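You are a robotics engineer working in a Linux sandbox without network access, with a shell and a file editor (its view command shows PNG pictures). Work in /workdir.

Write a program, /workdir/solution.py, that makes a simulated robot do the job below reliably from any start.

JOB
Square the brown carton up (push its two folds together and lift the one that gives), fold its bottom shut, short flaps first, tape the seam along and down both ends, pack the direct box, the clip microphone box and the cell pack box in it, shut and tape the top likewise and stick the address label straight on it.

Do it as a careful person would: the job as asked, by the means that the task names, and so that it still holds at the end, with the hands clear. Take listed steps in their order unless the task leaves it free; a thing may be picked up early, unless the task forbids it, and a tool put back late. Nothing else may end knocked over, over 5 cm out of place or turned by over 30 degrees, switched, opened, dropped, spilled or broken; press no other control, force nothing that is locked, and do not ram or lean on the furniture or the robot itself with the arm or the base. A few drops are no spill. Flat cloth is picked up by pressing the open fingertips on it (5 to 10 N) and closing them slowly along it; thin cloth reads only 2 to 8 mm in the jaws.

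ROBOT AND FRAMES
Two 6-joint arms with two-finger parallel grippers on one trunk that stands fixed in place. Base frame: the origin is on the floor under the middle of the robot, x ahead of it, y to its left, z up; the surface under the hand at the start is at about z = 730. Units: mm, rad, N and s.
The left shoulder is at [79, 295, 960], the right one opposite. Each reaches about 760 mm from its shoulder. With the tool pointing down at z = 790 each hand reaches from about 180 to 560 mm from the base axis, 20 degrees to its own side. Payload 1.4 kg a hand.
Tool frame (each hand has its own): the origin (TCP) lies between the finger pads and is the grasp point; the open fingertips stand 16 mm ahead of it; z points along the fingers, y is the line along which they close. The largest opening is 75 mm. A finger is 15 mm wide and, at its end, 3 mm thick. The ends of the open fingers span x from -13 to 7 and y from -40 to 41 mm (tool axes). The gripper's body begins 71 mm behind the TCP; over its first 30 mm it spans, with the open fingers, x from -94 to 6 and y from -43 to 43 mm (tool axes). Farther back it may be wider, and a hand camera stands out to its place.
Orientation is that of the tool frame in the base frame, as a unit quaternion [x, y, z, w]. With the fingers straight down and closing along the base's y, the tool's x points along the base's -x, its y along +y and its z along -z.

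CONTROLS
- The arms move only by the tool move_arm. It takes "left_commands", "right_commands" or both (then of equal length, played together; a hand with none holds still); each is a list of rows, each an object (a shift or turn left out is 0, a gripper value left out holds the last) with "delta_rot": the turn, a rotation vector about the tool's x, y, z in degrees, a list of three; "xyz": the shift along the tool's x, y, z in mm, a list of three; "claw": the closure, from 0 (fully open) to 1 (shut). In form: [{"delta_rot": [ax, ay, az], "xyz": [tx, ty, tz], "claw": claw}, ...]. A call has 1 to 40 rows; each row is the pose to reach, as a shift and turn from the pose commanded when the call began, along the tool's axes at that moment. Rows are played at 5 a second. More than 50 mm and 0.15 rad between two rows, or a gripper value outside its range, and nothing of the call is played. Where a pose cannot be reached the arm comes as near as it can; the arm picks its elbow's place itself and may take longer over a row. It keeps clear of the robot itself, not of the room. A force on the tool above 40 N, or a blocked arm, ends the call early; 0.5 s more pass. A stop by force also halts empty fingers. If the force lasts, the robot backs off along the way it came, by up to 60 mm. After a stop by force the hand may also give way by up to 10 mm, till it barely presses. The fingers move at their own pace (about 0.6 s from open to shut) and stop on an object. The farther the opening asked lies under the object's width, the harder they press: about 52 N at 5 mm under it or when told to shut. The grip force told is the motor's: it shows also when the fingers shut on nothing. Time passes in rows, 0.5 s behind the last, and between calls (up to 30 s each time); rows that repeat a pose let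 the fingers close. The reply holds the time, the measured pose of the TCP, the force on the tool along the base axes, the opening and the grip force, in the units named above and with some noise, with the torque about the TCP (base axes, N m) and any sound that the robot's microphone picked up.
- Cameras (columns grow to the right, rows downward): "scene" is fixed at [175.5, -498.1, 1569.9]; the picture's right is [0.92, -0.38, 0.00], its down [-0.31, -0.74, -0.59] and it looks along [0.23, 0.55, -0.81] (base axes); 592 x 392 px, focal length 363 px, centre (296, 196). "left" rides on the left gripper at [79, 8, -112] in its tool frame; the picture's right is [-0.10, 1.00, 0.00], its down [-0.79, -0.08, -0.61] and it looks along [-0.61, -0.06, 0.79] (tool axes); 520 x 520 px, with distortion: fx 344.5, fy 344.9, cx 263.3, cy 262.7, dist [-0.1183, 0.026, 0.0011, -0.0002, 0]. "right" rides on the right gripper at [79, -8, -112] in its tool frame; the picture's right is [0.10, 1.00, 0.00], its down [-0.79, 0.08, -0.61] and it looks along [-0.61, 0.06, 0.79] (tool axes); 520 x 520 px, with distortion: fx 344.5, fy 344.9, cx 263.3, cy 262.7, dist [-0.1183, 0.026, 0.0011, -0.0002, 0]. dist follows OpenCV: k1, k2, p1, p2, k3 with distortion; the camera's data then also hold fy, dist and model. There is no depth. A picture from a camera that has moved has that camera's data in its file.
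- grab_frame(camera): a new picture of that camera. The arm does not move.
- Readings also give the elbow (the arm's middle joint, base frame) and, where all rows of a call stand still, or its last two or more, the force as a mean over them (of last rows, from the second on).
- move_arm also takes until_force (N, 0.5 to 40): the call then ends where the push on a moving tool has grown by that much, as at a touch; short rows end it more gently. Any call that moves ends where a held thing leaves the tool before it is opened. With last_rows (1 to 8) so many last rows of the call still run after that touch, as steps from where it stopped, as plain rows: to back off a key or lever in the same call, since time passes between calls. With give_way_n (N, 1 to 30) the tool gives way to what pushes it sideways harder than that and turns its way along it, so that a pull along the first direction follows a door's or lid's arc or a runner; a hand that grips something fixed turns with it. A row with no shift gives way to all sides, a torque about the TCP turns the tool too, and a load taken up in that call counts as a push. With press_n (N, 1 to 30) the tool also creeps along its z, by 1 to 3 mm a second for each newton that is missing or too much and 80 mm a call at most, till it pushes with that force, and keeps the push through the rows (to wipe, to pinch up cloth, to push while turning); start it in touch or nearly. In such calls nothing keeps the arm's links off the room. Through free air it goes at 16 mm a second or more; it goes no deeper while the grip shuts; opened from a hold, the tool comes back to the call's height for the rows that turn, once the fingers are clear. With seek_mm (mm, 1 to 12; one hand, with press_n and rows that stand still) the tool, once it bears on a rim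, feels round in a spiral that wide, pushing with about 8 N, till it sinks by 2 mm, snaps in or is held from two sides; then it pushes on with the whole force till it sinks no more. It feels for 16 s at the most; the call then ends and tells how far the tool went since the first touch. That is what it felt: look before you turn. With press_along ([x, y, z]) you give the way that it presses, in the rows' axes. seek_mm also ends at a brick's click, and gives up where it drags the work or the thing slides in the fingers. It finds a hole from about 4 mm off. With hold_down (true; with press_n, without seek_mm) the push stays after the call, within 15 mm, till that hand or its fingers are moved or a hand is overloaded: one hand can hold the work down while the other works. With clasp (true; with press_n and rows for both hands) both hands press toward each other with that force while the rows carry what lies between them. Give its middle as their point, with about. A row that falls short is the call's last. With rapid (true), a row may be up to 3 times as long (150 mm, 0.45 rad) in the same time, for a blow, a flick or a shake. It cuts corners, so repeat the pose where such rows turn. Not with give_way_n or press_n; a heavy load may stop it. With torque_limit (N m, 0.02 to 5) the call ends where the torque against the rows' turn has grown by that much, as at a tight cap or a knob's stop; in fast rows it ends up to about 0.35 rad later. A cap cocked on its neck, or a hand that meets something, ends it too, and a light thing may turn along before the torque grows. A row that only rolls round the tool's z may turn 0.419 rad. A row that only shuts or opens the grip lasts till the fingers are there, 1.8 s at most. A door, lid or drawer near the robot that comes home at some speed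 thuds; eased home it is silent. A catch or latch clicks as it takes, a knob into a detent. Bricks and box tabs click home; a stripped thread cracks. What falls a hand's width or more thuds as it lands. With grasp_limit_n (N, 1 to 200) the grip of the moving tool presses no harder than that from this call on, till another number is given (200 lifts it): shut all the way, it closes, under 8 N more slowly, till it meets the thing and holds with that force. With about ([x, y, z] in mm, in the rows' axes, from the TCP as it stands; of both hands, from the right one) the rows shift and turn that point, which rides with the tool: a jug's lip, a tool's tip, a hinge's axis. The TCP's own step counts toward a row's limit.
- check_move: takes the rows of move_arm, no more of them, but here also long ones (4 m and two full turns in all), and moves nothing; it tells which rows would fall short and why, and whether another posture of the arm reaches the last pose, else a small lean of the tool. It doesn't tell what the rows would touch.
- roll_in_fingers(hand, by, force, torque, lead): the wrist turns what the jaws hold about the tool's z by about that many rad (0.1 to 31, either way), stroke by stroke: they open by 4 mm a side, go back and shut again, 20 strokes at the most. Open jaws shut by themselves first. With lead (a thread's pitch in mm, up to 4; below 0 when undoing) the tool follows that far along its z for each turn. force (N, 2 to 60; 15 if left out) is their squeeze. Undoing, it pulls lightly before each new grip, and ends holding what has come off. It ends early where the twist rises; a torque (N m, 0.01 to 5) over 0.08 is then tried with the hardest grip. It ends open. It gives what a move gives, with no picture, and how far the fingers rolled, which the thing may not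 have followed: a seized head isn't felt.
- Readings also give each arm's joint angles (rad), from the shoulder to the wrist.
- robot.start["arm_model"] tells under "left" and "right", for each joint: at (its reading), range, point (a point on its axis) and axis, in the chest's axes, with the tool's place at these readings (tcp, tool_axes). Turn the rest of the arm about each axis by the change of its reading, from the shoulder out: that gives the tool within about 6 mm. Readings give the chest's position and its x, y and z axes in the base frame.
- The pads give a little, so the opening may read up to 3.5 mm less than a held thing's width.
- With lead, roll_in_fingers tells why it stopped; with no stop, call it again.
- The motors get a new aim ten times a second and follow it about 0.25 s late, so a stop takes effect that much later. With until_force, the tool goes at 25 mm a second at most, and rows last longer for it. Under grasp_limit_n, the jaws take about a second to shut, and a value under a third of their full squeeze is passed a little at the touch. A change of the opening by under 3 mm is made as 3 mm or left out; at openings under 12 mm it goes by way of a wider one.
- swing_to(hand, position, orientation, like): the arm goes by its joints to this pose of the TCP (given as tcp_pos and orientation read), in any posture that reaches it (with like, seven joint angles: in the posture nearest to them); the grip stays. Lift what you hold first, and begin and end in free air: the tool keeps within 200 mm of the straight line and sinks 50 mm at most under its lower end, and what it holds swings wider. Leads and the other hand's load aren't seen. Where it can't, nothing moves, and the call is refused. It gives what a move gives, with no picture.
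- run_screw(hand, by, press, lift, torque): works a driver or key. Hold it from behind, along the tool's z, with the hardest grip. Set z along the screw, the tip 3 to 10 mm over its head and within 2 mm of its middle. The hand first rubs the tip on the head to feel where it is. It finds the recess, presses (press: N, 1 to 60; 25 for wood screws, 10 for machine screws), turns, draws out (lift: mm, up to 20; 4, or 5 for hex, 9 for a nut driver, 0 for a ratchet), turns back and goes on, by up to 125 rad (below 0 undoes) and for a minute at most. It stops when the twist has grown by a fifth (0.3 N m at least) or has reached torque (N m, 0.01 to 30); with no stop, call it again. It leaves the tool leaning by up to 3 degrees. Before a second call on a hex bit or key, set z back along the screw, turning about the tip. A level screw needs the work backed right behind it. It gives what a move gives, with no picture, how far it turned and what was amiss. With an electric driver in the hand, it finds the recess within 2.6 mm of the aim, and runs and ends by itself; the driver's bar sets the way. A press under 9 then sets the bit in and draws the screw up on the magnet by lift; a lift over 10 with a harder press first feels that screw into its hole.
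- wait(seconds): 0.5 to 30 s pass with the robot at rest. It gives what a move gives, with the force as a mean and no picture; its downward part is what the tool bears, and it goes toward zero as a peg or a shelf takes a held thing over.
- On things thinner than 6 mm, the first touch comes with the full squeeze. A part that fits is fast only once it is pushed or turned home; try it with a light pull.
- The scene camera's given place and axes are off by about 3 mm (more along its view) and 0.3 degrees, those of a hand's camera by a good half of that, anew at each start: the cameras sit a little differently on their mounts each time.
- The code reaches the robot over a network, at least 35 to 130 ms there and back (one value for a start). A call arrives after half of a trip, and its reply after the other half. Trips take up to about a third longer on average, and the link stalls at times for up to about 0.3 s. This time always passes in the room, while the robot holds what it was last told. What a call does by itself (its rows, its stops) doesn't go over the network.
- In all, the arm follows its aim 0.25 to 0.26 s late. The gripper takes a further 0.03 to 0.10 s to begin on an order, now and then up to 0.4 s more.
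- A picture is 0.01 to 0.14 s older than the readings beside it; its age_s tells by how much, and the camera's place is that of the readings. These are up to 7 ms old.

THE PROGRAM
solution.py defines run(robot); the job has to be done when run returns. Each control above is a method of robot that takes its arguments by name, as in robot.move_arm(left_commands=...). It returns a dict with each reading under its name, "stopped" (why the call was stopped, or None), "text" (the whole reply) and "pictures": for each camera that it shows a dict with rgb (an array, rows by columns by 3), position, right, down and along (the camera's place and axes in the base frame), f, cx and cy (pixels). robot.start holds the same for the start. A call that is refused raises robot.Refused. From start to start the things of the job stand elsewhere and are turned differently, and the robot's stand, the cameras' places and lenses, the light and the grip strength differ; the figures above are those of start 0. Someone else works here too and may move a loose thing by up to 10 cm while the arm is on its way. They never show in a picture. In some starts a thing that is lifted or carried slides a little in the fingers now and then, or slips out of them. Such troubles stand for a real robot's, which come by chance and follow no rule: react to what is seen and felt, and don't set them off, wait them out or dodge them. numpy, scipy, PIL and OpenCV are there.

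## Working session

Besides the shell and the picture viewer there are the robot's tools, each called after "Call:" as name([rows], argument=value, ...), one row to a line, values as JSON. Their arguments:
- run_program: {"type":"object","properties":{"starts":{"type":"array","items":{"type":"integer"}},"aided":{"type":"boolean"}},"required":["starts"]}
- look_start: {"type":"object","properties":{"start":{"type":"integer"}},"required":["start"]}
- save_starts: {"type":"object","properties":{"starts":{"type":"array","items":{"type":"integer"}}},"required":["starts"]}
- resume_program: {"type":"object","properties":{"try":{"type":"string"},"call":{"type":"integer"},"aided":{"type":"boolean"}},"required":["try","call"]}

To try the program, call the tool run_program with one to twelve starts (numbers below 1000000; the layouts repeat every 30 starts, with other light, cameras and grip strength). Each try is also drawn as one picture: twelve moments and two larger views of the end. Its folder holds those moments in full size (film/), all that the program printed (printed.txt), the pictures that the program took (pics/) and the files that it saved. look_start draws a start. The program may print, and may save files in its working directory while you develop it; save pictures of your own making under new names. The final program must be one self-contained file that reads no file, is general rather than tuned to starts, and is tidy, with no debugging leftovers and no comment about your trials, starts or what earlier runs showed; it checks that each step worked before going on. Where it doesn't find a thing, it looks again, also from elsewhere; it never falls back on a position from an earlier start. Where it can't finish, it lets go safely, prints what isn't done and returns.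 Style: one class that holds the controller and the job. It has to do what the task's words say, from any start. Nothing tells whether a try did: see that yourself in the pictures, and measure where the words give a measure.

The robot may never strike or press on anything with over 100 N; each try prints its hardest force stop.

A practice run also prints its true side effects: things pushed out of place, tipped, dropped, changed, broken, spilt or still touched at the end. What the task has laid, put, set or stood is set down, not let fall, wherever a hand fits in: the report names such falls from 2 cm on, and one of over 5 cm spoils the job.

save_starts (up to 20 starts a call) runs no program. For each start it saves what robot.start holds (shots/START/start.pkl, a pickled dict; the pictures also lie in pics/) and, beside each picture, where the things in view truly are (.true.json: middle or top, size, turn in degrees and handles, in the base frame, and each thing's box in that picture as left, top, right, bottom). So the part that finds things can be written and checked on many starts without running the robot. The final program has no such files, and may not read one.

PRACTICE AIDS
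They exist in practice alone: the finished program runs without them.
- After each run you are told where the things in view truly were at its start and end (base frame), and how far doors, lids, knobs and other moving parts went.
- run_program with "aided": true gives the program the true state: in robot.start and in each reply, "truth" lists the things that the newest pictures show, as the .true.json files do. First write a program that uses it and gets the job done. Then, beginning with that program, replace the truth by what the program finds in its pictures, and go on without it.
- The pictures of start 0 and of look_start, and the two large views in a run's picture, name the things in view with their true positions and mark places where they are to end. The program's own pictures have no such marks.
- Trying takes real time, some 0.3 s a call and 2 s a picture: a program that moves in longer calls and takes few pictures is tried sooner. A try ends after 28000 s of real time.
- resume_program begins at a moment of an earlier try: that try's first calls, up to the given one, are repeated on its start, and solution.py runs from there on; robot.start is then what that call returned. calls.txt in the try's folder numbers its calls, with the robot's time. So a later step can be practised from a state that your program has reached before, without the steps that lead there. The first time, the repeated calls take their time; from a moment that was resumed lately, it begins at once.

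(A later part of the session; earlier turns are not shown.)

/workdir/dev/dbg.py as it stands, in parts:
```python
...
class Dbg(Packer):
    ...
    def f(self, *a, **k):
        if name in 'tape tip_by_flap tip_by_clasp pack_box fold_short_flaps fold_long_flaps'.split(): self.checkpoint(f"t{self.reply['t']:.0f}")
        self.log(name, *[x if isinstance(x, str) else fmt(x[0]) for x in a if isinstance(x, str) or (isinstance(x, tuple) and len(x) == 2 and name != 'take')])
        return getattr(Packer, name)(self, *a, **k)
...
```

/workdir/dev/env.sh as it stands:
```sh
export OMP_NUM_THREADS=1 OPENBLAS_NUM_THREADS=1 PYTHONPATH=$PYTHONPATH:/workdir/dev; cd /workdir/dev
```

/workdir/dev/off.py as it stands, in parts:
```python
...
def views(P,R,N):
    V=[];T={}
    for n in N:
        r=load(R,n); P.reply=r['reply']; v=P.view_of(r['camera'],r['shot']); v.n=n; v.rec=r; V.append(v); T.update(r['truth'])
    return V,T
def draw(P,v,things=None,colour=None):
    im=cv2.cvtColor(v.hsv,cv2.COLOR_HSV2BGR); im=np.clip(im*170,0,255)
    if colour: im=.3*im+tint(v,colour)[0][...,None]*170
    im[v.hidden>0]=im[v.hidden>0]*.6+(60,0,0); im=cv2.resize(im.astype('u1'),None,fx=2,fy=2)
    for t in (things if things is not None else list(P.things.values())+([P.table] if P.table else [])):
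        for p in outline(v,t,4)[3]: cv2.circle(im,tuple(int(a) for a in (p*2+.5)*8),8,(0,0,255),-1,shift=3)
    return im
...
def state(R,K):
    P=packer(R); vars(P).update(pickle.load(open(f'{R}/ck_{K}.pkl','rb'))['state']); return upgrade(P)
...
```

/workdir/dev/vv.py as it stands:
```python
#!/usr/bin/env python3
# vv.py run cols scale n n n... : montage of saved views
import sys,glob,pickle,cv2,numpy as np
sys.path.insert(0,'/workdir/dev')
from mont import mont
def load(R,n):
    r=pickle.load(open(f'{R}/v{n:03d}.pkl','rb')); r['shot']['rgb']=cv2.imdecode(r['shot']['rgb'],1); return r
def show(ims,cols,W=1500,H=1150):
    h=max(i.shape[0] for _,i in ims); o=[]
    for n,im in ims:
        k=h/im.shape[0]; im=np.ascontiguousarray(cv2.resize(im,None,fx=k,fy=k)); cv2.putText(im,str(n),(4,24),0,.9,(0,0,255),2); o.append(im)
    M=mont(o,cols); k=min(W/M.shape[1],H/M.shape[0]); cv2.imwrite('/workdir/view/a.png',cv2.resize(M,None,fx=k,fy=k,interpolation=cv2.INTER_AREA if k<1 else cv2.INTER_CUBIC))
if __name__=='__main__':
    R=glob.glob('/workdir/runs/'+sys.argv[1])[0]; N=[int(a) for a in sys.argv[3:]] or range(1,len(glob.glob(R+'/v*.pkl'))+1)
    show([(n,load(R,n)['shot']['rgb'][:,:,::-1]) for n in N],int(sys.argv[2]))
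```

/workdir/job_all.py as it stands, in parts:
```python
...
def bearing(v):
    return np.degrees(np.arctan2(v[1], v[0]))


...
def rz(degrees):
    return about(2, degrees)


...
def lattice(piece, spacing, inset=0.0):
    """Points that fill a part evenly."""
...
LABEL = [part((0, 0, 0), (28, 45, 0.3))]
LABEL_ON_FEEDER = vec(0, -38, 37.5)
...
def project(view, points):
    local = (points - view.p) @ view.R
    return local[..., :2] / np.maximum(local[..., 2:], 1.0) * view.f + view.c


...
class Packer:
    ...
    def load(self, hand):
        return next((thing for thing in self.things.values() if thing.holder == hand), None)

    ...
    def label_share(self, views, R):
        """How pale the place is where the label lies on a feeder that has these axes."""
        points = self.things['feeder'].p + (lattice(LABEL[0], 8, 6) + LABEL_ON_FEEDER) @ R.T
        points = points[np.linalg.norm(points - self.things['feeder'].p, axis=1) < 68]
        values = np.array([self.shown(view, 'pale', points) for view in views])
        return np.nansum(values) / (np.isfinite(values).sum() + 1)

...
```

```bash
cd /workdir; sed -n 60,135p runs/089_start42/log.txt | cut -c1-230; echo; sed -n 100,136p runs/089_start53/log.txt | cut -c1-230
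```

```text
[583] slide (428 -104 730)
[596]  see carton s93,l94,r95 ok m0.90 d1.2 (431 -114 851) y10 s90 e(-3 -2 0)(0 0 0) a87 b90/90/90/90 t-0/-0/0/?
[605] tip_by_clasp (443 -103 730)
[608]  see carton s96,l97,r98 ok m0.85 d1.2 (431 -108 851) y3 s89 e(-2 -2 0)(0 0 0) a87 b90/90/90/90 t-0/-0/0/?
[624]  see carton s99,l100,r101 ok m0.80 d0.5 (441 -106 804) y4 s88 e(-3 -1 1)(0 0 0) a87 b90/90/90/90 t-0/-0/0/1
[624] tip_by_flap (428 -104 730)
[634]  see carton s102,r103 ok m0.85 d0.7 (442 -106 804) y4 s88 e(-2 -1 1)(0 0 0) a87 b90/?/90/90 t-0/-0/0/1
[657]  see carton s104 ok m0.98 d1.3 (428 -100 785) y3 s88
[657] == 5 pack the boxes cpu39
[657]  see carton s105 ok m0.98 d1.3 (427 -100 785) y3 s88
[657]  see carton s106 ok m0.98 d1.3 (427 -100 785) y3 s88
[657] slide (375 45 730)
[669]  see carton s107,l108,r109 ok m0.64 d0.9 (427 -100 784) y5 s90 e(-5 0 2)(0 0 1) a87 b90/90/90/90 t-0/0/-1/1
[680] EXTRA {'right hand out of reach, approached as far as the arm can': "row 4 (row 4: the arm would meet the robot's body; short by 12.0 mm and 0.0 rad)"} ['bring', 'f', 'slide', 'move_both', 'move']
[680]  see carton s110,l111,r112 ok m0.80 d0.8 (383 42 783) y-4 s86 e(-2 -1 1)(0 0 -1) a87 b90/90/?/90 t-0/0/-1/1
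[680] slide (375 45 730)
[686] EXTRA {'right hand out of reach, approached as far as the arm can': "row 1 (row 1: the arm would meet the robot's body; short by 19.0 mm and 0.0 rad)"} ['clasp', 'approach', 'gather', 'travel', 'follow']
[689] EXTRA {'right hand out of reach, approached as far as the arm can': "row 1 (row 1: the arm would meet the robot's body; short by 25.0 mm and 0.07 rad)"} ['clasp', 'approach', 'gather', 'travel', 'follow']
[692]  see carton s113,l114,r115 ok m0.87 d0.9 (383 42 783) y-3 s86 e(-3 -1 1)(0 0 0) a87 b90/90/?/90 t-0/0/-1/1
[694] EXTRA {'right hand out of reach, approached as far as the arm can': "row 1 (row 1: the arm would meet the robot's body; short by 6.0 mm and 0.0 rad)"} ['f', 'slide', 'clasp', 'move_both', 'move']
[694] TROUBLE the right hand has not come to its aim ['pack', 'bring', 'f', 'slide', 'clasp', 'move_both', 'move']
Trying to pack the boxes: the right hand has not come to its aim.
[694] recover
[707]  see carton s117 ok m0.96 d1.5 (381 43 783) y-3 s87
[707]  see carton s118 ok m0.97 d1.4 (381 43 783) y-3 s87
[707]  see carton s119 ok m0.97 d1.4 (381 43 783) y-3 s87
[707]  see carton s120 ok m0.96 d1.4 (381 43 783) y-3 s87
[707] slide (375 45 730)
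[719]  see carton s121,l122,r123 ok m0.82 d0.9 (380 43 783) y-5 s85 e(-5 0 1)(0 0 -1) a87 b90/90/?/90 t-0/0/-1/1
[721] EXTRA {'right hand out of reach, approached as far as the arm can': "row 1 (row 1: the arm would meet the robot's body; short by 6.0 mm and 0.0 rad)"} ['f', 'slide', 'clasp', 'move_both', 'move']
[721] TROUBLE the right hand has not come to its aim ['pack', 'bring', 'f', 'slide', 'clasp', 'move_both', 'move']
Trying to pack the boxes: the right hand has not come to its aim.
[721] recover
[734]  see carton s125 ok m0.96 d1.4 (381 43 783) y-3 s87
[734]  see carton s126 ok m0.97 d1.4 (381 43 783) y-3 s87
[734]  see feeder s126 ok m0.76 d2.3 (541 145 768)
[734]  see carton s127 ok m0.95 d1.4 (381 43 783) y-3 s87
[734]  see carton s128 ok m0.95 d1.4 (381 43 783) y-3 s87
[734] slide (375 45 730)
[746]  see carton s129,l130,r131 ok m0.81 d1.1 (381 43 783) y-3 s87 e(-4 0 1)(0 0 1) a87 b90/90/?/90 t-0/0/-1/1
[748] EXTRA {'right hand out of reach, approached as far as the arm can': "row 1 (row 1: the arm would meet the robot's body; short by 5.0 mm and 0.0 rad)"} ['f', 'slide', 'clasp', 'move_both', 'move']
[748] TROUBLE the right hand has not come to its aim ['pack', 'bring', 'f', 'slide', 'clasp', 'move_both', 'move']
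Trying to pack the boxes: the right hand has not come to its aim.
[748] recover
[760]  see carton s133 ok m0.96 d1.4 (381 43 783) y-3 s87
[760]  see carton s134 ok m0.95 d1.4 (381 43 783) y-3 s87
[760]  see carton s135 ok m0.96 d1.4 (381 43 783) y-3 s87
[760]  see carton s136 ok m0.96 d1.4 (381 43 783) y-3 s87
[760] bend_flaps_out
[770]  see carton s137,l138,r139 ok m0.75 d0.8 (381 42 783) y-3 s87 e(-4 -1 1)(0 0 0) a87 b90/90/?/90 t-0/0/-1/1
[784]  see carton s140,l141 ok m0.79 d0.8 (381 43 783) y-3 s87 e(-3 2 1)(0 0 0) a87 b90/?/90/90 t-36/-36/-1/1
[784] pack_box direct box
[784] take left direct box
[795]  grip direct v144 m0.96 d3.1 by(0 0 0) 0deg (318 350 780) e(-2 1 -1)
[799]  see carton s145,l146 ok m0.86 d1.3 (381 42 783) y-4 s87 e(-3 1 1)(0 0 0) a87 b90/?/90/90 t-36/-36/-1/1
[799]  grip direct v147 m0.82 d3.4 by(0 0 0) 0deg (372 41 940) e(-1 2 -1)
[818]  in_carton direct box True (337 42 755) e(-6 2 0) 1 tilt0
[818] pack_box clip microphone box
[818] take left clip microphone box
[831]  grip clip m v151 m0.94 d4.9 by(0 0 0) 0deg (468 351 777) e(-4 2 0)
[836]  see carton s152,l153 ok m0.86 d1.4 (381 42 783) y-4 s87 e(-3 1 1)(0 0 0) a87 b90/90/90/90 t-36/-36/-1/1
[836]  grip clip m v154 m1.00 d5.0 by(0 0 0) 0deg (398 1 939) e(-2 3 0)
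[846]  in_carton clip microphone box True (396 4 754) e(-5 0 1) -1 tilt0
[846] pack_box cell pack box
[846] take left cell pack box
[859]  grip cell p v158 m0.94 d3.6 by(0 0 0) 0deg (261 263 777) e(-1 2 0)
[865]  see carton s159,l160 ok m0.86 d0.8 (381 41 783) y-4 s87 e(-3 0 1)(0 0 0) a87 b90/?/90/90 t-36/-36/-1/1
[865]  grip cell p v161 m0.94 d3.7 by(0 0 0) 0deg (401 102 938) e(-2 1 -1)
[876]  in_carton cell pack box True (401 100 752) e(-6 -1 0) -1 tilt0
[876] == 6 shut and tape the top cpu53
[876] fold_short_flaps
[885]  see carton s163,l164,r165 ok m0.70 d0.5 (379 42 783) y-3 s88 e(-4 0 1)(0 0 1) a87 b90/90/?/? t-36/-36/-1/1
[914]  lag 25.4
[917] TROUBLE a short flap does not go in ['shut', 'f', 'fold_short_flaps']
Trying to shut and tape the top: a short flap does not go in.
[917] recover

[864] fold_long_flaps
[872]  see carton s155,l156,r157 ok m0.67 d0.9 (429 -106 783) y-3 s87 e(-2 3 1)(0 0 -1) a87 b?/?/90/? t88/89/-0/0
[878]  lag 1.5
[881]  lag -0.9
[901] tape
[906] take right gun
[922]  grip gun v161 m0.98 d3.6 by(0 0 0) 0deg (430 -615 789) e(0 3 1)
[928]  grip gun v162 m0.65 d4.5 by(0 0 0) 0deg (419 -308 964) e(-4 1 -1)
[934]  see carton s163,l164 ok m0.74 d0.8 (427 -106 783) y-2 s87 e(-4 3 1)(0 0 0) a87 b?/?/90/? t89/89/53/53
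[938] lay_tape
[940]  grip gun v165 m0.59 d4.1 by(0 0 0) 0deg (423 -270 931) e(-4 1 -1)
[954]  grip gun v166 m0.94 d3.9 by(0 0 0) 0deg (427 -208 1006) e(-3 1 -1)
[994]  grip gun v167 m0.94 d4.0 by(0 0 0) 0deg (435 121 905) e(-6 2 -5)
[1026] set_down right (429 -616 759)
[1039]  grip gun v168 m0.94 d3.7 by(0 0 0) 0deg (428 -616 793) e(0 4 0)
[1046]  see carton s171 ok m0.94 d1.0 (428 -106 783) y-2 s87
[1046] == 7 stick the label on cpu52
[1050]  see carton s172 ok m0.94 d1.1 (428 -106 783) y-2 s87
[1050] pick_label
[1055] views_around
[1073] TROUBLE the label is not where it was ['label', 'f', 'pick_label']
Trying to stick the label on: the label is not where it was.
[1073] recover
[1077]  see carton s181 ok m0.94 d1.1 (428 -106 783) y-2 s87
[1077]  see carton s182 ok m0.94 d1.1 (428 -106 783) y-2 s87
[1077]  see carton s183 ok m0.94 d1.1 (428 -106 783) y-2 s87
[1077] pick_label
[1083] views_around
[1101] TROUBLE the label is not where it was ['label', 'f', 'pick_label']
Trying to stick the label on: the label is not where it was.
[1101] recover
[1104]  see carton s192 ok m0.94 d1.1 (428 -106 783) y-2 s87
[1104]  see carton s193 ok m0.94 d1.1 (428 -106 783) y-2 s87
[1104]  see carton s194 ok m0.94 d1.1 (428 -106 783) y-2 s87
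[1104] pick_label
[1104] TROUBLE the left hand cannot reach [ 613. -114.  837.] ['label', 'f', 'pick_label', 'approach', 'gather', 'travel', 'posture']
Trying to stick the label on: the left hand cannot reach [ 613. -114.  837.].
```

```bash
cd /workdir; cat src/h_pack.py
```

```text
    # ---------------------------------------------------------------------------------------------- packing

    def in_carton(self, name):
        """Whether the left hand's camera sees a box's colour in the open carton."""
        c, Y = self.frame()
        self.travel('left', shifted(self.packing_pose('direct box', c, Y, 185)[0], 20 * UP), hold=2)
        view = self.picture('left')
        opening = np.zeros_like(view.hidden)
        paint(opening, view, corners(part(c + 47 * UP, (66, 96, 1), Y)))
        shown = tint(view, self.things[name].colour)[0][opening > view.hidden]
        return shown.mean() > 0.02

    def pack_box(self, name):
        box = self.things[name]
        grips, girth = self.packing_grips(box), 2 * box.parts[0].half[1]
        if self.grip_ease('left', box, grips, girth + 20).argmax():
            box.R = box.R @ rz(180)
        box = self.take('left', name, grips[0], girth, 18)

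        def at(up):
            pose, place = self.packing_pose(name, *self.frame(), up)
            return place[0] - pose[1] @ box.grip[0], pose[1]

        self.approach('carton', lambda: {'left': self.bearing_load('left', at(185))}, {})
        self.check_grip('left')
        self.move({'left': [self.bearing_load('left', at(up)) for up in (140, 95)]})
        self.move({'left': self.bearing_load('left', at(14))}, step=15, hold=2)
        self.move({'left': at(6)}, step=5, hold=1)
        self.grip('left', girth + 6)
        self.packed.append(name)
        box.holder = None
        box.p, box.R = self.packing_pose(name, *self.frame(), 0)[1][0], self.frame()[1] @ rz(90)
        self.move({'left': at(35)}, step=15)
        if name == 'direct box':
            self.nudge(box)
        self.move({'left': [at(up) for up in (95, 140, 185)]}, hold=1)
        if not self.in_carton(name):
            self.packed.remove(name)
            self.mislaid.add(name)
            raise RuntimeError(f'the {name} is not in the carton')

    def nudge(self, box):
        """Pushes the first box against the near wall of the carton."""
        c, Y = self.frame()

        def at(x, up, lean):
            return tip_at(c + Y @ vec(x, -5, up - 45), Y @ ry(lean) @ rx(-3) @ rz(-90) @ DOWN)

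        self.grip('left', 0)
        self.move({'left': [at(28, 52, -10), at(28, 25, -10), at(-17, 25, 6)]}, step=10, hold=1)
        self.move({'left': at(0, 50, 0)}, step=15)
        box.p = level(c + Y @ vec(-44, PACKING[box.name][0][1], 0), box.p[2])

    def pack(self):
        self.review()
        for name in BOXES:
            if name not in self.packed:
                self.park_boxes()
                if self.things['carton'].shape[TOP:TOP + 2].min() > -15:
                    self.bring('pack')
                if self.things['carton'].shape[TOP:TOP + 2].max() > -15:
                    self.bend_flaps_out()
                self.pack_box(name)

    # -------------------------------------------------------------------------------------------- labelling

    def label_pick(self, hold, depth, up):
        """The left tool's pose with its fingertips so far in from the free end of the label on the feeder."""
        feeder = self.things['feeder']
        end = LABEL_ON_FEEDER - vec(0, LABEL[0].half[1] - depth, -up)
        return tip_at(feeder.p + feeder.R @ end, feeder.R @ rz(180) @ label_axes(*hold))

    def label_lay(self, hold, y, up):
        c, Y = self.frame()
        return tip_at(c + Y @ vec(LABEL_ASIDE, y, 53 + up), Y @ label_axes(60, *hold[1:]))

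    def label_hold(self):
        """The ease of the best way to pinch the label, and its pitch, skew and flip."""
        plans = []
        for hold in itertools.product((72, 80, 64, 56), range(-45, 46, 15), (0, 1)):
            pick = self.ease('left', [self.label_pick(hold, *at) for at in ((-25, 20), (13, 0), (-10, 80))], 26, ['feeder'])
            lay = self.ease('left', [self.label_lay(hold, *at) for at in ((31, 12), (30, 90), (80, 40))], 10, ['carton', *BOXES])
            ease = min(pick.min(), lay.min())
            plans.append((min(ease, 15) - 0.06 * abs(hold[1]) - 0.15 * abs(hold[0] - 72), ease, hold))
        return max(plans)[1:]

    def dab(self, y, force, up=0):
        """The right hand's aim for pressing on the label."""
        c, Y = self.frame()
        point = c + Y @ vec(LABEL_ASIDE, y, 53 + up)
        return self.pushing('right', tip_at(point, Y @ ry(-10) @ rx(30) @ DOWN), (point, -force * UP))

    def label_on_feeder(self, cameras):
        views, R = [self.picture(camera) for camera in cameras], self.things['feeder'].R
        return self.label_share(views, R) - self.label_share(views, R @ rz(180)) > 0.45

    def pick_label(self):
        """Pinches the free end of the label and draws it off the feeder."""
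        hold = self.hold = self.label_hold()[1]
        self.approach('feeder', lambda: {'left': self.label_pick(hold, -30, 25)}, {'left': 26})
        if not self.label_on_feeder(['scene', 'left']):
            place = self.things['feeder'].p
            self.find_feeder(self.views_around(place), place - 130, place + 130)
            raise RuntimeError('the label is not where it was')
        self.move({'left': self.label_pick(hold, -15, 0)}, hold=1)
        lead = self.settle('left', self.label_pick(hold, -15, 0))
        self.move({'left': shifted(self.label_pick(hold, 13, 0), lead)}, step=6, hold=2)
        self.grip('left', 0, grasp_limit_n=200)
        self.move({'left': [self.label_pick(hold, *at) for at in ((13, 15), (10, 45), (0, 70), (-10, 100))]}, step=5)
        label = self.things['label'] = new_thing('label', 'pale', LABEL, 0)
        pinch = tip_at(np.zeros(3), label_axes(90, *hold[1:]))
        label.holder, label.grip = 'left', compose(invert(pinch), (vec(0, -32, 0), np.eye(3)))

    def lay_label(self):
        """Lays the label along the seam, and pins it with the right hand while the left one lets go."""
        def at(y, up, lead=0):
            return shifted(self.label_lay(self.hold, y, up), lead)

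        self.approach('carton', lambda: {'left': at(30, 90)}, {})
        if self.label_on_feeder(['scene']):
            del self.things['label']
            raise RuntimeError('the label has stayed on the feeder')
        self.move({'left': at(31, 60)}, hold=1)
        lead = self.settle('left', at(31, 60))
        self.move({'left': at(31, 12, lead)}, step=5, hold=1)
        del self.things['label']
        self.labelled = True
        with self.keeping('left'):
            self.travel('right', self.dab(-60, 0, 60), 0)
        self.move({'right': self.dab(-25, 0, 12)})
        self.move({'right': self.dab(-25, 5)}, step=4, hold=2)
        self.move({'left': at(31, 14, lead)}, width={'left': 10}, hold=3)
        self.move({'left': [at(42, 14, lead), at(70, 20, lead), at(90, 60, lead)]}, step=5)
        with self.keeping('right'):
            self.rest('left')
        self.move({'right': self.dab(-25, 0, 20)}, step=10)

    def label_on_carton(self):
        """The place and skew of the label on the carton's top, or None if there is none."""
        c, Y = self.frame()
        x, y = np.meshgrid(np.arange(-68.0, 69), np.arange(-98.0, 99))
        top = c + np.dstack([x, y, 0 * x + 53]) @ Y.T
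        shown = np.array([self.shown(view, 'pale', top) for view in self.views_around(c + 53 * UP)])
        pale = (np.nansum(shown, 0) > 0.5 * np.isfinite(shown).sum(0)).astype(np.uint8)
        patches = cv2.findContours(cv2.morphologyEx(pale, cv2.MORPH_OPEN, np.ones((3, 3))), cv2.RETR_EXTERNAL,
                                   cv2.CHAIN_APPROX_SIMPLE)[0]
        patch = max(map(cv2.convexHull, patches), key=cv2.contourArea, default=None)
        if patch is None or cv2.contourArea(patch) < 2500:
            return None
        middle, _, angle = cv2.minAreaRect(patch)
        return vec(*middle) - (68, 98), wrap(angle, 90)

    def label(self):
        """Sticks the label on the carton and presses it down along its length."""
        self.rest('right')
        if not self.labelled:
            if not self.load('left'):
                self.bring('tape')
                self.pick_label()
            self.lay_label()
        self.travel('right', self.dab(0, 0, 25), 0)
        for y in (0, 20, 38):
            self.move({'right': self.dab(y, 0, 20)})
            self.move({'right': self.dab(y, 5)}, step=5, hold=2)
            self.move({'right': self.dab(y, 0, 20)}, step=10)
        self.rest('right')
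        found = self.label_on_carton()
        if found is None:
            self.labelled = False
            raise RuntimeError('the label is not on the carton')
        print(f'The label is {abs(found[1]):.0f} degrees off the line of the seam.')
```

```bash
. /workdir/dev/env.sh; cat sc.py; ls ../runs/089_start53 | head -30; ls ../runs/089_start53/pics | tail -50 | tr '\n' ' '; head -12 ../runs/089_start53/log.txt | cut -c1-300; cat dbg.py
```

```text
#!/usr/bin/env python3
# sc.py cols RUN:n ... : montage of saved views from several runs (n<0 counts from the end)
from vv import *
ims=[]
for a in sys.argv[2:]:
    r,N=a.split(':'); R=glob.glob('/workdir/runs/'+r.replace('_','_start'))[0]; M=len(glob.glob(R+'/v*.pkl'))
    for n in map(int,N.split(',')):
        n=n if n>0 else M+1+n; ims.append((f"{r.split('_')[1]}:{n}",load(R,n)['shot']['rgb'][:,:,::-1]))
show(ims,int(sys.argv[1]),1400,900)
calls.txt
ck_0.pkl
ck_1.pkl
ck_2.pkl
ck_3.pkl
ck_4.pkl
ck_5.pkl
ck_6.pkl
ck_7.pkl
ck_8.pkl
ck_t313.pkl
ck_t364.pkl
ck_t405.pkl
ck_t439.pkl
ck_t585.pkl
ck_t613.pkl
ck_t706.pkl
ck_t742.pkl
ck_t770.pkl
ck_t801.pkl
ck_t864.pkl
ck_t901.pkl
film
film.png
log.txt
pics
printed.txt
solution.py
start.pkl
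v001.pkl
617_scene.json 617_scene.png 618_scene.json 618_scene.png 619_scene.json 619_scene.png 620_scene.json 620_scene.png 623_scene.json 623_scene.png 624_scene.json 624_scene.png 625_scene.json 625_scene.png 626_scene.json 626_scene.png 629_scene.json 629_scene.png 630_scene.json 630_scene.png 631_scene.json 631_scene.png 632_scene.json 632_scene.png 635_scene.json 635_scene.png 636_scene.json 636_scene.png 637_scene.json 637_scene.png 638_scene.json 638_scene.png 641_scene.json 641_scene.png 642_scene.json 642_scene.png 643_scene.json 643_scene.png 644_scene.json 644_scene.png 647_scene.json 647_scene.png 648_scene.json 648_scene.png 649_scene.json 649_scene.png 650_scene.json 650_scene.png 655_scene.json 655_scene.png [0] == 0 find the things cpu0
[100] == 1 make room cpu16
[100] take left direct box
[134]  grip direct v24 m0.69 d2.9 by(-2 0 2) 7deg (396 64 776) e(-9 -2 -3)
[134] set_down left (440 260 748)
[139]  grip direct v25 m0.94 d2.5 by(5 0 -3) 3deg (433 259 781) e(0 2 0)
[145] take left clip microphone box
[158]  grip clip m v30 m0.94 d2.6 by(0 0 0) 0deg (375 -34 779) e(-3 1 -1)
[158] set_down left (260 230 746)
[161]  grip clip m v31 m0.94 d2.5 by(0 0 0) 0deg (259 229 778) e(0 4 1)
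[167] take left cell pack box
[181]  grip cell p v36 m0.92 d4.7 by(0 0 0) 0deg (549 -92 772) e(-5 0 0)


# ================================================================ dev only
import os, sys, pickle, base64, zlib, time, traceback
np.set_printoptions(suppress=True, linewidth=200, precision=1)
if os.path.exists('.link'): sys.stdout = open('log.txt', 'w', buffering=1)
KNOWN = {'stops so far', 'stopped', 'text', 't', 'truth', 'pictures', 'chest position', 'chest axes', 'heard'} | {h + k for h in HANDS for k in ('_tcp_pos', '_orientation', '_contact_force', '_wrist_torque', '_width', '_gripper_force', '_joint angles', '_elbow')}
class Dbg(Packer):
    npic = 0; truth = {}; fresh = {}
    def mount(self, hand): return None if STATE else super().mount(hand)
    def log(self, *a): print(f"[{self.reply['t']:.0f}]", *a)
    def call(self, control, **a):
        r = super().call(control, **a)
        ex = {k: v for k, v in r.items() if k not in KNOWN and 'joints allow' not in k and 'mean force' not in k}
        if r.get('stopped'): self.log('STOP', str(r['stopped'])[:150], [f.name for f in traceback.extract_stack()[-7:-2]])
        elif ex: self.log('EXTRA', str(ex)[:200], [f.name for f in traceback.extract_stack()[-7:-2]])
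        return r
    def picture(self, camera):
        r = self.robot.grab_frame(camera=camera); self.npic += 1
        self.fresh = {t['name']: t for t in r.get('truth', [])}; self.truth = {**self.truth, **self.fresh}
        self.seen = {**(self.seen if getattr(self, 'seen_t', 0) == self.reply['t'] else {}), **self.fresh}; self.seen_t = self.reply['t']
        shot = r['pictures'][camera]
        rec = dict(camera=camera, shot={**shot, 'rgb': cv2.imencode('.png', shot['rgb'])[1]}, reply={k: v for k, v in self.reply.items() if k not in ('pictures', 'truth', 'text')}, truth=self.fresh, error=copy.deepcopy(self.error), things=copy.deepcopy(self.things), where=[f.name for f in traceback.extract_stack()[-6:-1]])
        pickle.dump(rec, open(f'v{self.npic:03d}.pkl', 'wb'))
        v = self.view_of(camera, shot); v.n = self.npic
        return v
    def carton_truth(self, T):
        a = 90
        for n, f in (('left wall', lambda v: v), ('right wall', lambda v: v), ('back wall', lambda v: 180 - v)):
            if 'brown carton ' + n in T: a = f(T['brown carton ' + n]['now'])
        e = vec(-cos(a), sin(a), 0); O = {'front': vec(0, -2, 0), 'back': vec(0, 2, 0), 'left': 2 * np.cross(e, UP), 'right': -2 * np.cross(e, UP)}
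        M = []; Q = []; s = f'a{a:.0f}'
        for w, m in {'left': vec(100, 0, 0), 'right': vec(-100, 0, 0), 'front': -70 * e, 'back': 70 * e}.items():
            t = T.get('brown carton' if w == 'front' else f'brown carton {w} wall')
            if t: M.append(m + O[w]); Q.append(t['centre'])
            for end, sg in (('top', 1), ('bottom', -1)):
                t = T.get(f'brown carton {w} {end} flap')
                if t: M.append(m + O[w] + vec(0, 0, sg * (51 if w in ('front', 'back') else 47))); Q.append(t['pivot'])
        for end in ('bottom', 'top'): s += ' ' + end[0] + '/'.join(f"{T[k]['now']:.0f}" if k in T else '?' for k in [f'brown carton {w} {end} flap' for w in ('left', 'right', 'front', 'back')])
        M = np.array(M); Q = np.array(Q, float)
        if len(M) < 3: return None, None, s
        R = Rotation.align_vectors(Q - Q.mean(0), M - M.mean(0))[0].as_matrix(); return Q.mean(0) - R @ M.mean(0), R, s
    def versus(self, thing):
        T = self.seen; o = f'{fmt(thing.p)}'
        if thing.name == 'carton':
            p, R, s = self.carton_truth(T); o += f" y{bearing(thing.R[:, 0]) - 90:.0f} s{thing.shape[0]:.0f}"
            if p is not None: o += f" e{fmt(thing.p - p)}{fmt(np.degrees(turn_between(np.eye(3), thing.R @ R.T)))} {s}"
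        elif NAMES.get(thing.name, thing.name) in T:
            t = T[NAMES.get(thing.name, thing.name)]; o += f" e{fmt(thing.p - t['centre'])}"
            if not thing.holder: o += f" {wrap(bearing(thing.R[:, 0]) - t['yaw'], 180):.0f} tilt{t.get('tilt')}"
        return o
    def place(self, thing, views, *a, **k):
        old = thing.p; r = super().place(thing, views, *a, **k)
        if VERBOSE or (not r and len(views) > 1) or (r and thing.name == 'carton') or np.linalg.norm(thing.p - old) > 5:
            self.log(' see', thing.name[:6], ','.join(f'{v.camera[0]}{v.n}' for v in views), 'ok' if r else 'NO', f'm{thing.match:.2f} d{thing.doubt:.1f}', self.versus(thing))
        return r
    def check_grip(self, hand):
        t = self.load(hand); old = t.grip; super().check_grip(hand)
        p, R = compose(t.grip, invert(old)); self.log(' grip', t.name[:6], f'v{self.npic} m{t.match:.2f} d{t.doubt:.1f} by{fmt(t.grip[0] - old[0])} {np.degrees(np.linalg.norm(turn_between(np.eye(3), R))):.0f}deg', self.versus(t))
    def roll(self, *stages):
        for st in stages:
            n = len(self.sounds); super().roll(st)
            if not ROLL: continue
            (c, Y), g = self.frame(), self.things['gun']; T = {t['name']: t for t in self.reply.get('truth', [])}; o = ''
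            p, R, s = self.carton_truth(T); t = T.get('blue tape gun')
            if t and p is not None:
                a = unit(np.array(t['centre']) - t['handles'][0]); b = g.R @ unit(vec(93.5, 17.8, 0))
                r = t['centre'] + turn(np.cross(b, a)) @ g.R @ ROLLER; Yt = rz(bearing(R[:, 0]) - 90)
                o = f'true{fmt((r - p) @ Yt - 54 * UP)} C{fmt(p)}y{bearing(Yt[:, 0]):.0f} {s[s.find(" ") + 1:]}'
            self.log('  roll', st[:2], fmt((g.p + g.R @ ROLLER - c) @ Y - 54 * UP), o, ''.join(self.sounds[n:])[:30])
    def in_carton(self, name):
        r = super().in_carton(name); self.log(' in_carton', name, r, self.versus(self.things[name])); return r
    def lagging(self, *a):
        r = super().lagging(*a); self.log(f' lag {r:.1f}'); return r
    def checkpoint(self, name):
        s = {k: v for k, v in vars(self).items() if k not in ('robot', 'reply', 'truth', 'fresh', 'seen')}
        pickle.dump(dict(t=self.reply['t'], state=s), open(f'ck_{name}.pkl', 'wb'))
    def attempt(self, name, step):
        names = [n for n, _ in self.steps()] + ['put the tape gun back']
        if name in names:
            k = names.index(name)
            if k < self.first: return True
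            if k >= LAST: raise SystemExit
            self.first = k; self.checkpoint(k); self.log('==', k, name, f'cpu{time.process_time():.0f}')
        def run():
            try: step()
            except RuntimeError as e:
                self.log('TROUBLE', e, [f.name for f in traceback.extract_tb(e.__traceback__)[1:]]); self.troubles += 1
                self.picture('scene')
                if self.troubles > TROUBLES: raise SystemExit
                raise
        return super().attempt(name, run)
    first = 0; troubles = 0; seen = {}
NAMES = {'gun': 'blue tape gun', 'feeder': 'label feeder', 'label': 'address label'}
VERBOSE = False; ROLL = False; LAST = 99; TROUBLES = 0
def fmt(v): return '(' + ' '.join(f'{x:.0f}'.replace('-0', '0') if abs(x) < .5 else f'{x:.0f}' for x in v) + ')'
def traced(name):
    def f(self, *a, **k):
        if name in 'tape tip_by_flap tip_by_clasp pack_box fold_short_flaps fold_long_flaps'.split(): self.checkpoint(f"t{self.reply['t']:.0f}")
        self.log(name, *[x if isinstance(x, str) else fmt(x[0]) for x in a if isinstance(x, str) or (isinstance(x, tuple) and len(x) == 2 and name != 'take')])
        return getattr(Packer, name)(self, *a, **k)
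    setattr(Dbg, name, f)
for n in 'drag pick_label lay_label take set_down raise_fold tip_by_flap tip_by_clasp slide fold_short_flaps fold_long_flaps bend_flaps_out tape pack_box lay_tape recover views_around'.split(): traced(n)
def main(robot):
    d = Dbg(robot)
    if STATE: vars(d).update(pickle.loads(zlib.decompress(base64.b64decode(STATE)))['state']); d.troubles = 0; [vars(t).setdefault(k, v) for n, t in d.things.items() for k, v in vars(new_thing(n, t.colour, t.parts, t.p[2] - TABLE)).items()]
    else: pickle.dump(dict(robot.start), open('start.pkl', 'wb'))
    return d
```

View /workdir/runs/089_start53/film.png

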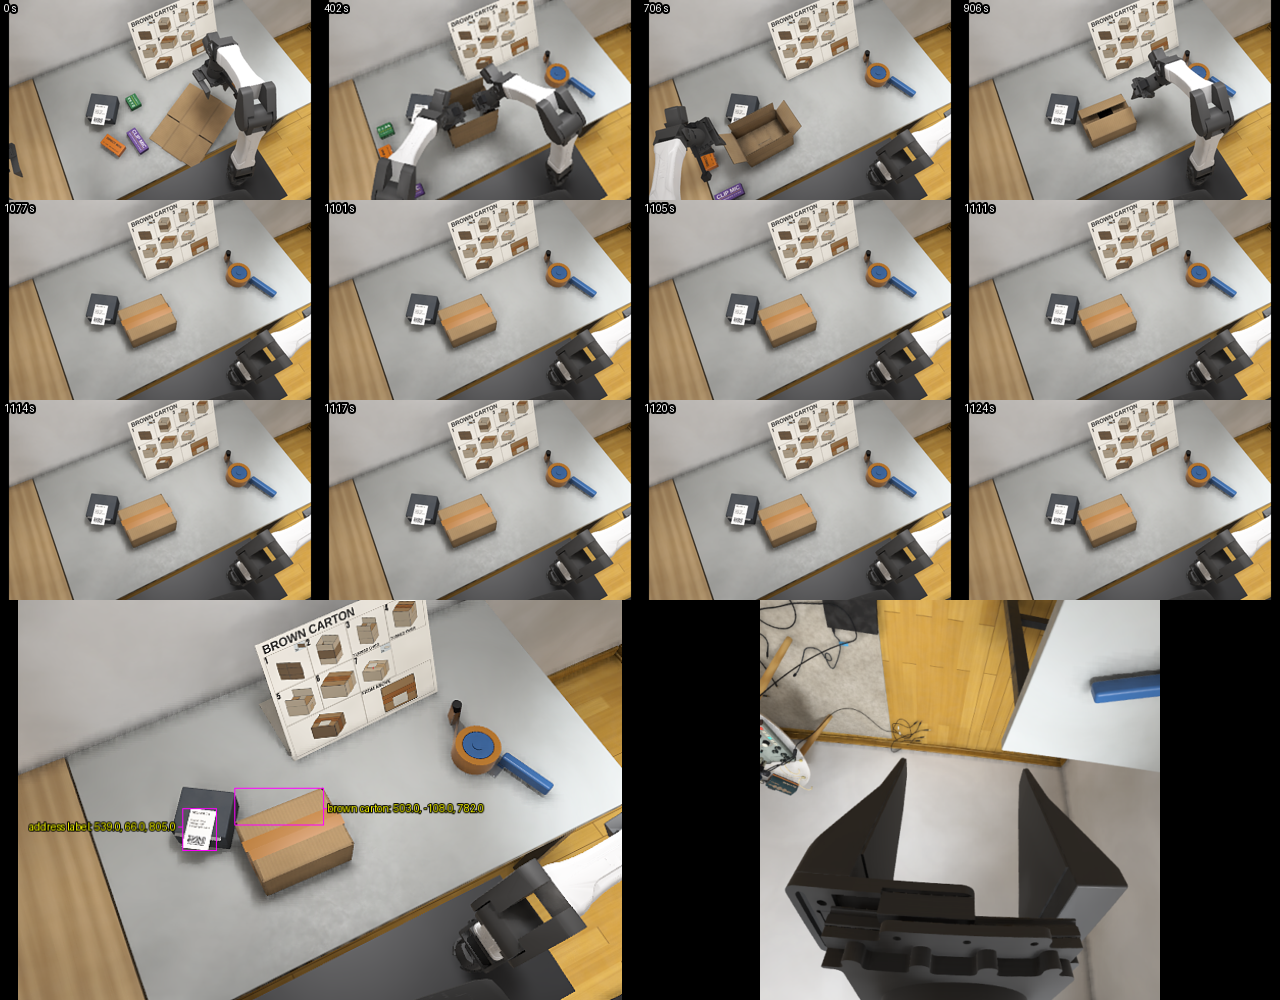

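```bash
. /workdir/dev/env.sh; cat off.py; cat ../src/a_pictures.py; cat > /tmp/a.py <<'EOF'
from off import *
R='/workdir/runs/089_start53'
for n in (24,100,160,172,173,174,175,176,177,178,179,180,181,184,185,190,192):
    r=load(R,n); f=r['things']['feeder']; print(n,r['camera'],r['where'][-3:],f.p.round(),round(bearing(f.R[:,0])),round(f.match,2),[ (k,t['centre'],t['yaw']) for k,t in r['truth'].items() if 'feeder' in k])
EOF
python3 /tmp/a.py
```

```text
# offline helpers: load the source and saved views
import sys,glob,pickle,cv2,numpy as np,time,copy
sys.path.insert(0,'/workdir/dev')
from vv import load,show
exec(compile(''.join(open(f).read() for f in sorted(glob.glob('/workdir/src/*.py'))),'/workdir/job_all.py','exec'))
open('/workdir/job_all.py','w').write(''.join(open(f).read() for f in sorted(glob.glob('/workdir/src/*.py'))))
np.set_printoptions(suppress=True,linewidth=200,precision=1)
def packer(R):
    class Rb: start=pickle.load(open(sorted(glob.glob(R+'/start.pkl') or glob.glob('/workdir/runs/*_'+R.split('_')[-1]+'/start.pkl'))[-1],'rb'))
    return Packer(Rb)
def views(P,R,N):
    V=[];T={}
    for n in N:
        r=load(R,n); P.reply=r['reply']; v=P.view_of(r['camera'],r['shot']); v.n=n; v.rec=r; V.append(v); T.update(r['truth'])
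    return V,T
def draw(P,v,things=None,colour=None):
    im=cv2.cvtColor(v.hsv,cv2.COLOR_HSV2BGR); im=np.clip(im*170,0,255)
    if colour: im=.3*im+tint(v,colour)[0][...,None]*170
    im[v.hidden>0]=im[v.hidden>0]*.6+(60,0,0); im=cv2.resize(im.astype('u1'),None,fx=2,fy=2)
    for t in (things if things is not None else list(P.things.values())+([P.table] if P.table else [])):
        for p in outline(v,t,4)[3]: cv2.circle(im,tuple(int(a) for a in (p*2+.5)*8),8,(0,0,255),-1,shift=3)
    return im
NAMES={'gun':'blue tape gun','feeder':'label feeder','leaflet':'carton leaflet',**{n:n for n in BOXES}}
def carton_truth(T):
    a=90
    for n,f in(('left wall',lambda v:v),('right wall',lambda v:v),('back wall',lambda v:180-v)):
        if 'brown carton '+n in T: a=f(T['brown carton '+n]['now'])
    e=vec(-cos(a),sin(a),0); W={'front':-70*e,'back':70*e,'left':vec(100,0,0),'right':vec(-100,0,0)}; M=[];Q=[]
    for w,m in W.items():
        t=T.get('brown carton' if w=='front' else f'brown carton {w} wall')
        if t: M.append(m+{'front':vec(0,-2,0),'back':vec(0,2,0),'left':2*np.cross(e,UP),'right':-2*np.cross(e,UP)}[w]); Q.append(t['centre'])
        for end,sg in(('top',1),('bottom',-1)):
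            t=T.get(f'brown carton {w} {end} flap')
            if t: M.append(m+{'front':vec(0,-2,0),'back':vec(0,2,0),'left':2*np.cross(e,UP),'right':-2*np.cross(e,UP)}[w]+vec(0,0,sg*(51 if w in('front','back') else 47))); Q.append(t['pivot'])
    M=np.array(M);Q=np.array(Q,float)
    if len(M)<3: return None
    R=Rotation.align_vectors(Q-Q.mean(0),M-M.mean(0))[0].as_matrix(); return Q.mean(0)-R@M.mean(0),R,a
def upgrade(P):
    for n,t in P.things.items():
        for k,v in vars(new_thing(n,t.colour,t.parts,t.p[2]-TABLE)).items(): vars(t).setdefault(k,v)
    return P
def state(R,K):
    P=packer(R); vars(P).update(pickle.load(open(f'{R}/ck_{K}.pkl','rb'))['state']); return upgrade(P)
def surveyed(n):
    R=f'/workdir/runs/S_start{n}'; P=packer(R); P.error,P.things,P.table,T=pickle.load(open(R+'/survey.pkl','rb')); P.unseen=[part(P.table.p+P.table.R@vec(780,0,0),(100,1500,900),P.table.R)]
    P.aim={h:P.resting(h) for h in HANDS}; return upgrade(P)
def eases(P,st,x,y,a):
    keys,cartons=P.rehearsal(st,vec(x,y,TABLE),rz(a))
    return f'{x} {y} {a} '+' '.join(h[0]+','.join(f'{min(e,30):.0f}'.replace('30','.').replace('-100','X') for e in P.ease(h,poses,w,('table','carton','gun',*BOXES),l)) for h,poses,w,l in keys)+f" T{P.on_table(vec(x,y,0)[None]):.0f}"


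# --------------------------------------------------------------------------------------------- pictures

# Hue, its tolerance, and the least and most saturation of each colour.
COLOURS = {'brown': (32, 13, 0.19, 0.66), 'orange': (24, 11, 0.49, 2), 'purple': (265, 28, 0.17, 2),
           'green': (137, 40, 0.17, 2), 'blue': (215, 22, 0.3, 2)}


def ramp(x, middle, width):
    return np.clip((x - middle) / width + 0.5, 0, 1)


def project(view, points):
    local = (points - view.p) @ view.R
    return local[..., :2] / np.maximum(local[..., 2:], 1.0) * view.f + view.c


def sample(image, pixels):
    """Image values at pixel places of any shape; NaN outside."""
    flat = np.clip(pixels.reshape(-1, 2), -9, 9999).astype(np.float32)
    rows = np.resize(flat, (len(flat) // 512 + 1, 512, 2))
    values = cv2.remap(image, rows, None, cv2.INTER_LINEAR, borderValue=np.nan)
    return values.ravel()[:len(flat)].reshape(pixels.shape[:-1])


def paint(mask, view, points):
    """Fills the outline of some points; gives the indices of its corners, or none if it is behind the camera."""
    ahead = np.flatnonzero((points - view.p) @ view.R[:, 2] > 12)
    if len(ahead) < min(len(points), max(8, len(points) // 2)):
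        return []
    pixels = project(view, points[ahead]).astype(np.float32)
    hull = cv2.convexHull(pixels, returnPoints=False)[:, 0]
    cv2.fillConvexPoly(mask, (pixels[hull] * 8).round().astype(np.int32), 1, shift=3)
    return ahead[hull]


def tint(view, colour):
    """How much each pixel has a colour, and a measure that falls evenly across that colour's edges."""
    if colour not in view.tints:
        hue, saturation, value = cv2.split(view.hsv)
        if colour in COLOURS:
            middle, span, least, most = COLOURS[colour]
            share = (ramp(span, np.abs(wrap(hue - middle)), 0.4 * span) * ramp(saturation, least, 0.12)
                     * ramp(most, saturation, 0.12))
            view.tints[colour] = share, saturation * np.sqrt(value)
        elif colour == 'gun':
            view.tints[colour] = np.maximum(tint(view, 'orange')[0], tint(view, 'blue')[0]), tint(view, 'blue')[1]
        elif colour == 'dark':
            view.tints[colour] = ramp(0.56, value, 0.15) * ramp(0.4, saturation, 0.1), -value
        elif colour == 'pale':
            view.tints[colour] = ramp(value, 0.6, 0.15) * ramp(0.17, saturation, 0.1), -saturation
        else:
            fine = np.abs(cv2.GaussianBlur(value, (0, 0), 0.8) - cv2.GaussianBlur(value, (0, 0), 2.5))
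            busy = cv2.blur(ramp(fine, 0.035, 0.03), (9, 9) if view.camera == 'scene' else (21, 21))
            view.tints[colour] = ramp(busy, 0.2, 0.3), value
    return view.tints[colour]


def outline(view, thing, spacing=7):
    """Places on a thing's outline: two corners of the thing, the share between them, pixel and outward normal."""
    mask = np.zeros(view.hidden.shape, np.uint8)
    points, edges, first = [], [], 0
    for piece in parts_of(thing):
        points.append(corners(piece))
        hull = paint(mask, view, points[-1])
        edges += [(first + a, first + b) for a, b in zip(hull, np.roll(hull, -1))]
        first += len(points[-1])
    points = np.vstack(points)
    a, b = np.array(edges, int).reshape(-1, 2).T
    along = project(view, points[b]) - project(view, points[a])
    length = np.linalg.norm(along, axis=1)
    counts = np.where(length > 4, np.clip(length / spacing, 1, 80), 0).astype(int)
    edge = np.repeat(np.arange(len(a)), counts)
    share = ((np.arange(len(edge)) - (np.cumsum(counts) - counts)[edge] + 0.5) / counts[edge])[:, None]
    a, b, normal = a[edge], b[edge], along[edge, ::-1] * (1, -1) / length[edge, None]
    pixel = project(view, points[a] * (1 - share) + points[b] * share)
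    keep = sample(mask.astype(np.float32), pixel + 2 * normal) < 0.3
    return a[keep], b[keep], share[keep], pixel[keep], normal[keep]


def edge_offsets(share, level, pixel, normal, reach):
    """How far out along each normal a colour ends; NaN where it does not."""
    k = 2 + reach // 12
    offsets = np.arange(-reach - k, reach + k + 1)
    line = pixel[:, None] + offsets[:, None] * normal[:, None]
    means = np.lib.stride_tricks.sliding_window_view(sample(share, line), k, axis=1).mean(-1)
    drop = np.nan_to_num(means[:, :-k - 1] - means[:, k + 1:])
    best = (drop * (1 - 0.4 * (offsets[k:-k] / reach) ** 2)).argmax(1)
    rows = np.arange(len(pixel))
    near = np.nan_to_num(sample(level, line)[rows[:, None], best[:, None] + k + np.arange(-2, 3)])
    fall = np.maximum(-np.diff(near), 1e-6) ** 2
    found = offsets[best + k] + fall @ np.arange(-1.5, 2) / fall.sum(1) + 0.4
    return np.where(drop[rows, best] > 0.45, found, np.nan)
24 left ['take', 'check_grip', 'check_grip'] [567.  47. 768.] -123 0.63 [('label feeder', [571.0, 45.0, 767.0], -123.0)]
100 scene ['tip_by_flap', 'approach', 'glance'] [567.  47. 768.] -123 0.63 [('label feeder', [571.0, 45.0, 767.0], -123.0)]
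160 right ['take', 'approach', 'glance'] [567.  47. 768.] -123 0.63 []
172 scene ['bring', 'look', 'glance'] [567.  47. 768.] -123 0.63 []
173 scene ['pick_label', 'approach', 'glance'] [567.  47. 768.] -123 0.63 [('label feeder', [571.0, 45.0, 767.0], -123.0)]
174 left ['pick_label', 'approach', 'glance'] [567.  47. 768.] -123 0.63 [('label feeder', [571.0, 45.0, 767.0], -123.0)]
175 scene ['f', 'pick_label', 'label_on_feeder'] [569.  49. 768.] -123 0.45 [('label feeder', [571.0, 45.0, 767.0], -123.0)]
176 left ['f', 'pick_label', 'label_on_feeder'] [569.  49. 768.] -123 0.45 [('label feeder', [571.0, 45.0, 767.0], -123.0)]
177 left ['f', 'views_around', 'close_view'] [569.  49. 768.] -123 0.45 [('label feeder', [571.0, 45.0, 767.0], -123.0)]
178 right ['f', 'views_around', 'close_view'] [569.  49. 768.] -123 0.45 [('label feeder', [571.0, 45.0, 767.0], -123.0)]
179 scene ['pick_label', 'f', 'views_around'] [569.  49. 768.] -123 0.45 []
180 scene ['attempt', 'attempt', 'run'] [568.  47. 768.] -123 0.53 []
181 scene ['recover', 'find_carton', 'glance'] [568.  47. 768.] -123 0.53 []
184 scene ['pick_label', 'approach', 'glance'] [568.  47. 768.] -123 0.53 [('label feeder', [571.0, 45.0, 767.0], -123.0)]
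185 left ['pick_label', 'approach', 'glance'] [568.  47. 768.] -123 0.53 [('label feeder', [571.0, 45.0, 767.0], -123.0)]
190 scene ['pick_label', 'f', 'views_around'] [569.  49. 768.] -123 0.46 []
192 scene ['recover', 'find_carton', 'glance'] [522. -31. 768.] 52 0.32 []
```

```bash
. /workdir/dev/env.sh; cat > /tmp/a.py <<'EOF'
from off import *
R='/workdir/runs/089_start53'
P=state(R,7); r=load(R,175); P.things=r['things']; P.error=r['error']
V,T=views(P,R,[175,176]); F=P.things['feeder']
for v in V: print(v.camera,P.label_share([v],F.R),P.label_share([v],F.R@rz(180)))
print(P.label_share(V,F.R),P.label_share(V,F.R@rz(180)))
ims=[]
for v in V:
    for col in (None,'pale','dark'):
        im=draw(P,v,[F],col)
        for RR,cc in ((F.R,(0,255,0)),(F.R@rz(180),(255,0,255))):
            pts=F.p+(lattice(LABEL[0],8,6)+LABEL_ON_FEEDER)@RR.T; pts=pts[np.linalg.norm(pts-F.p,axis=1)<68]
            for p in project(v,pts): cv2.circle(im,tuple(int(a) for a in p*2),1,cc,-1)
        c=(project(v,F.p)*2).astype(int); h=150 if v.camera=='scene' else 500
        ims.append((f'{v.n}',cv2.resize(im[max(0,c[1]-h):c[1]+h,max(0,c[0]-h):c[0]+h],(450,450))))
show(ims,3,1400,900)
EOF
python3 /tmp/a.py
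```

```text
scene 0.9818181818181818 0.2673488616943359
left 0.9818181818181818 0.8054852572354403
0.9908256880733946 0.5413383343897828
```

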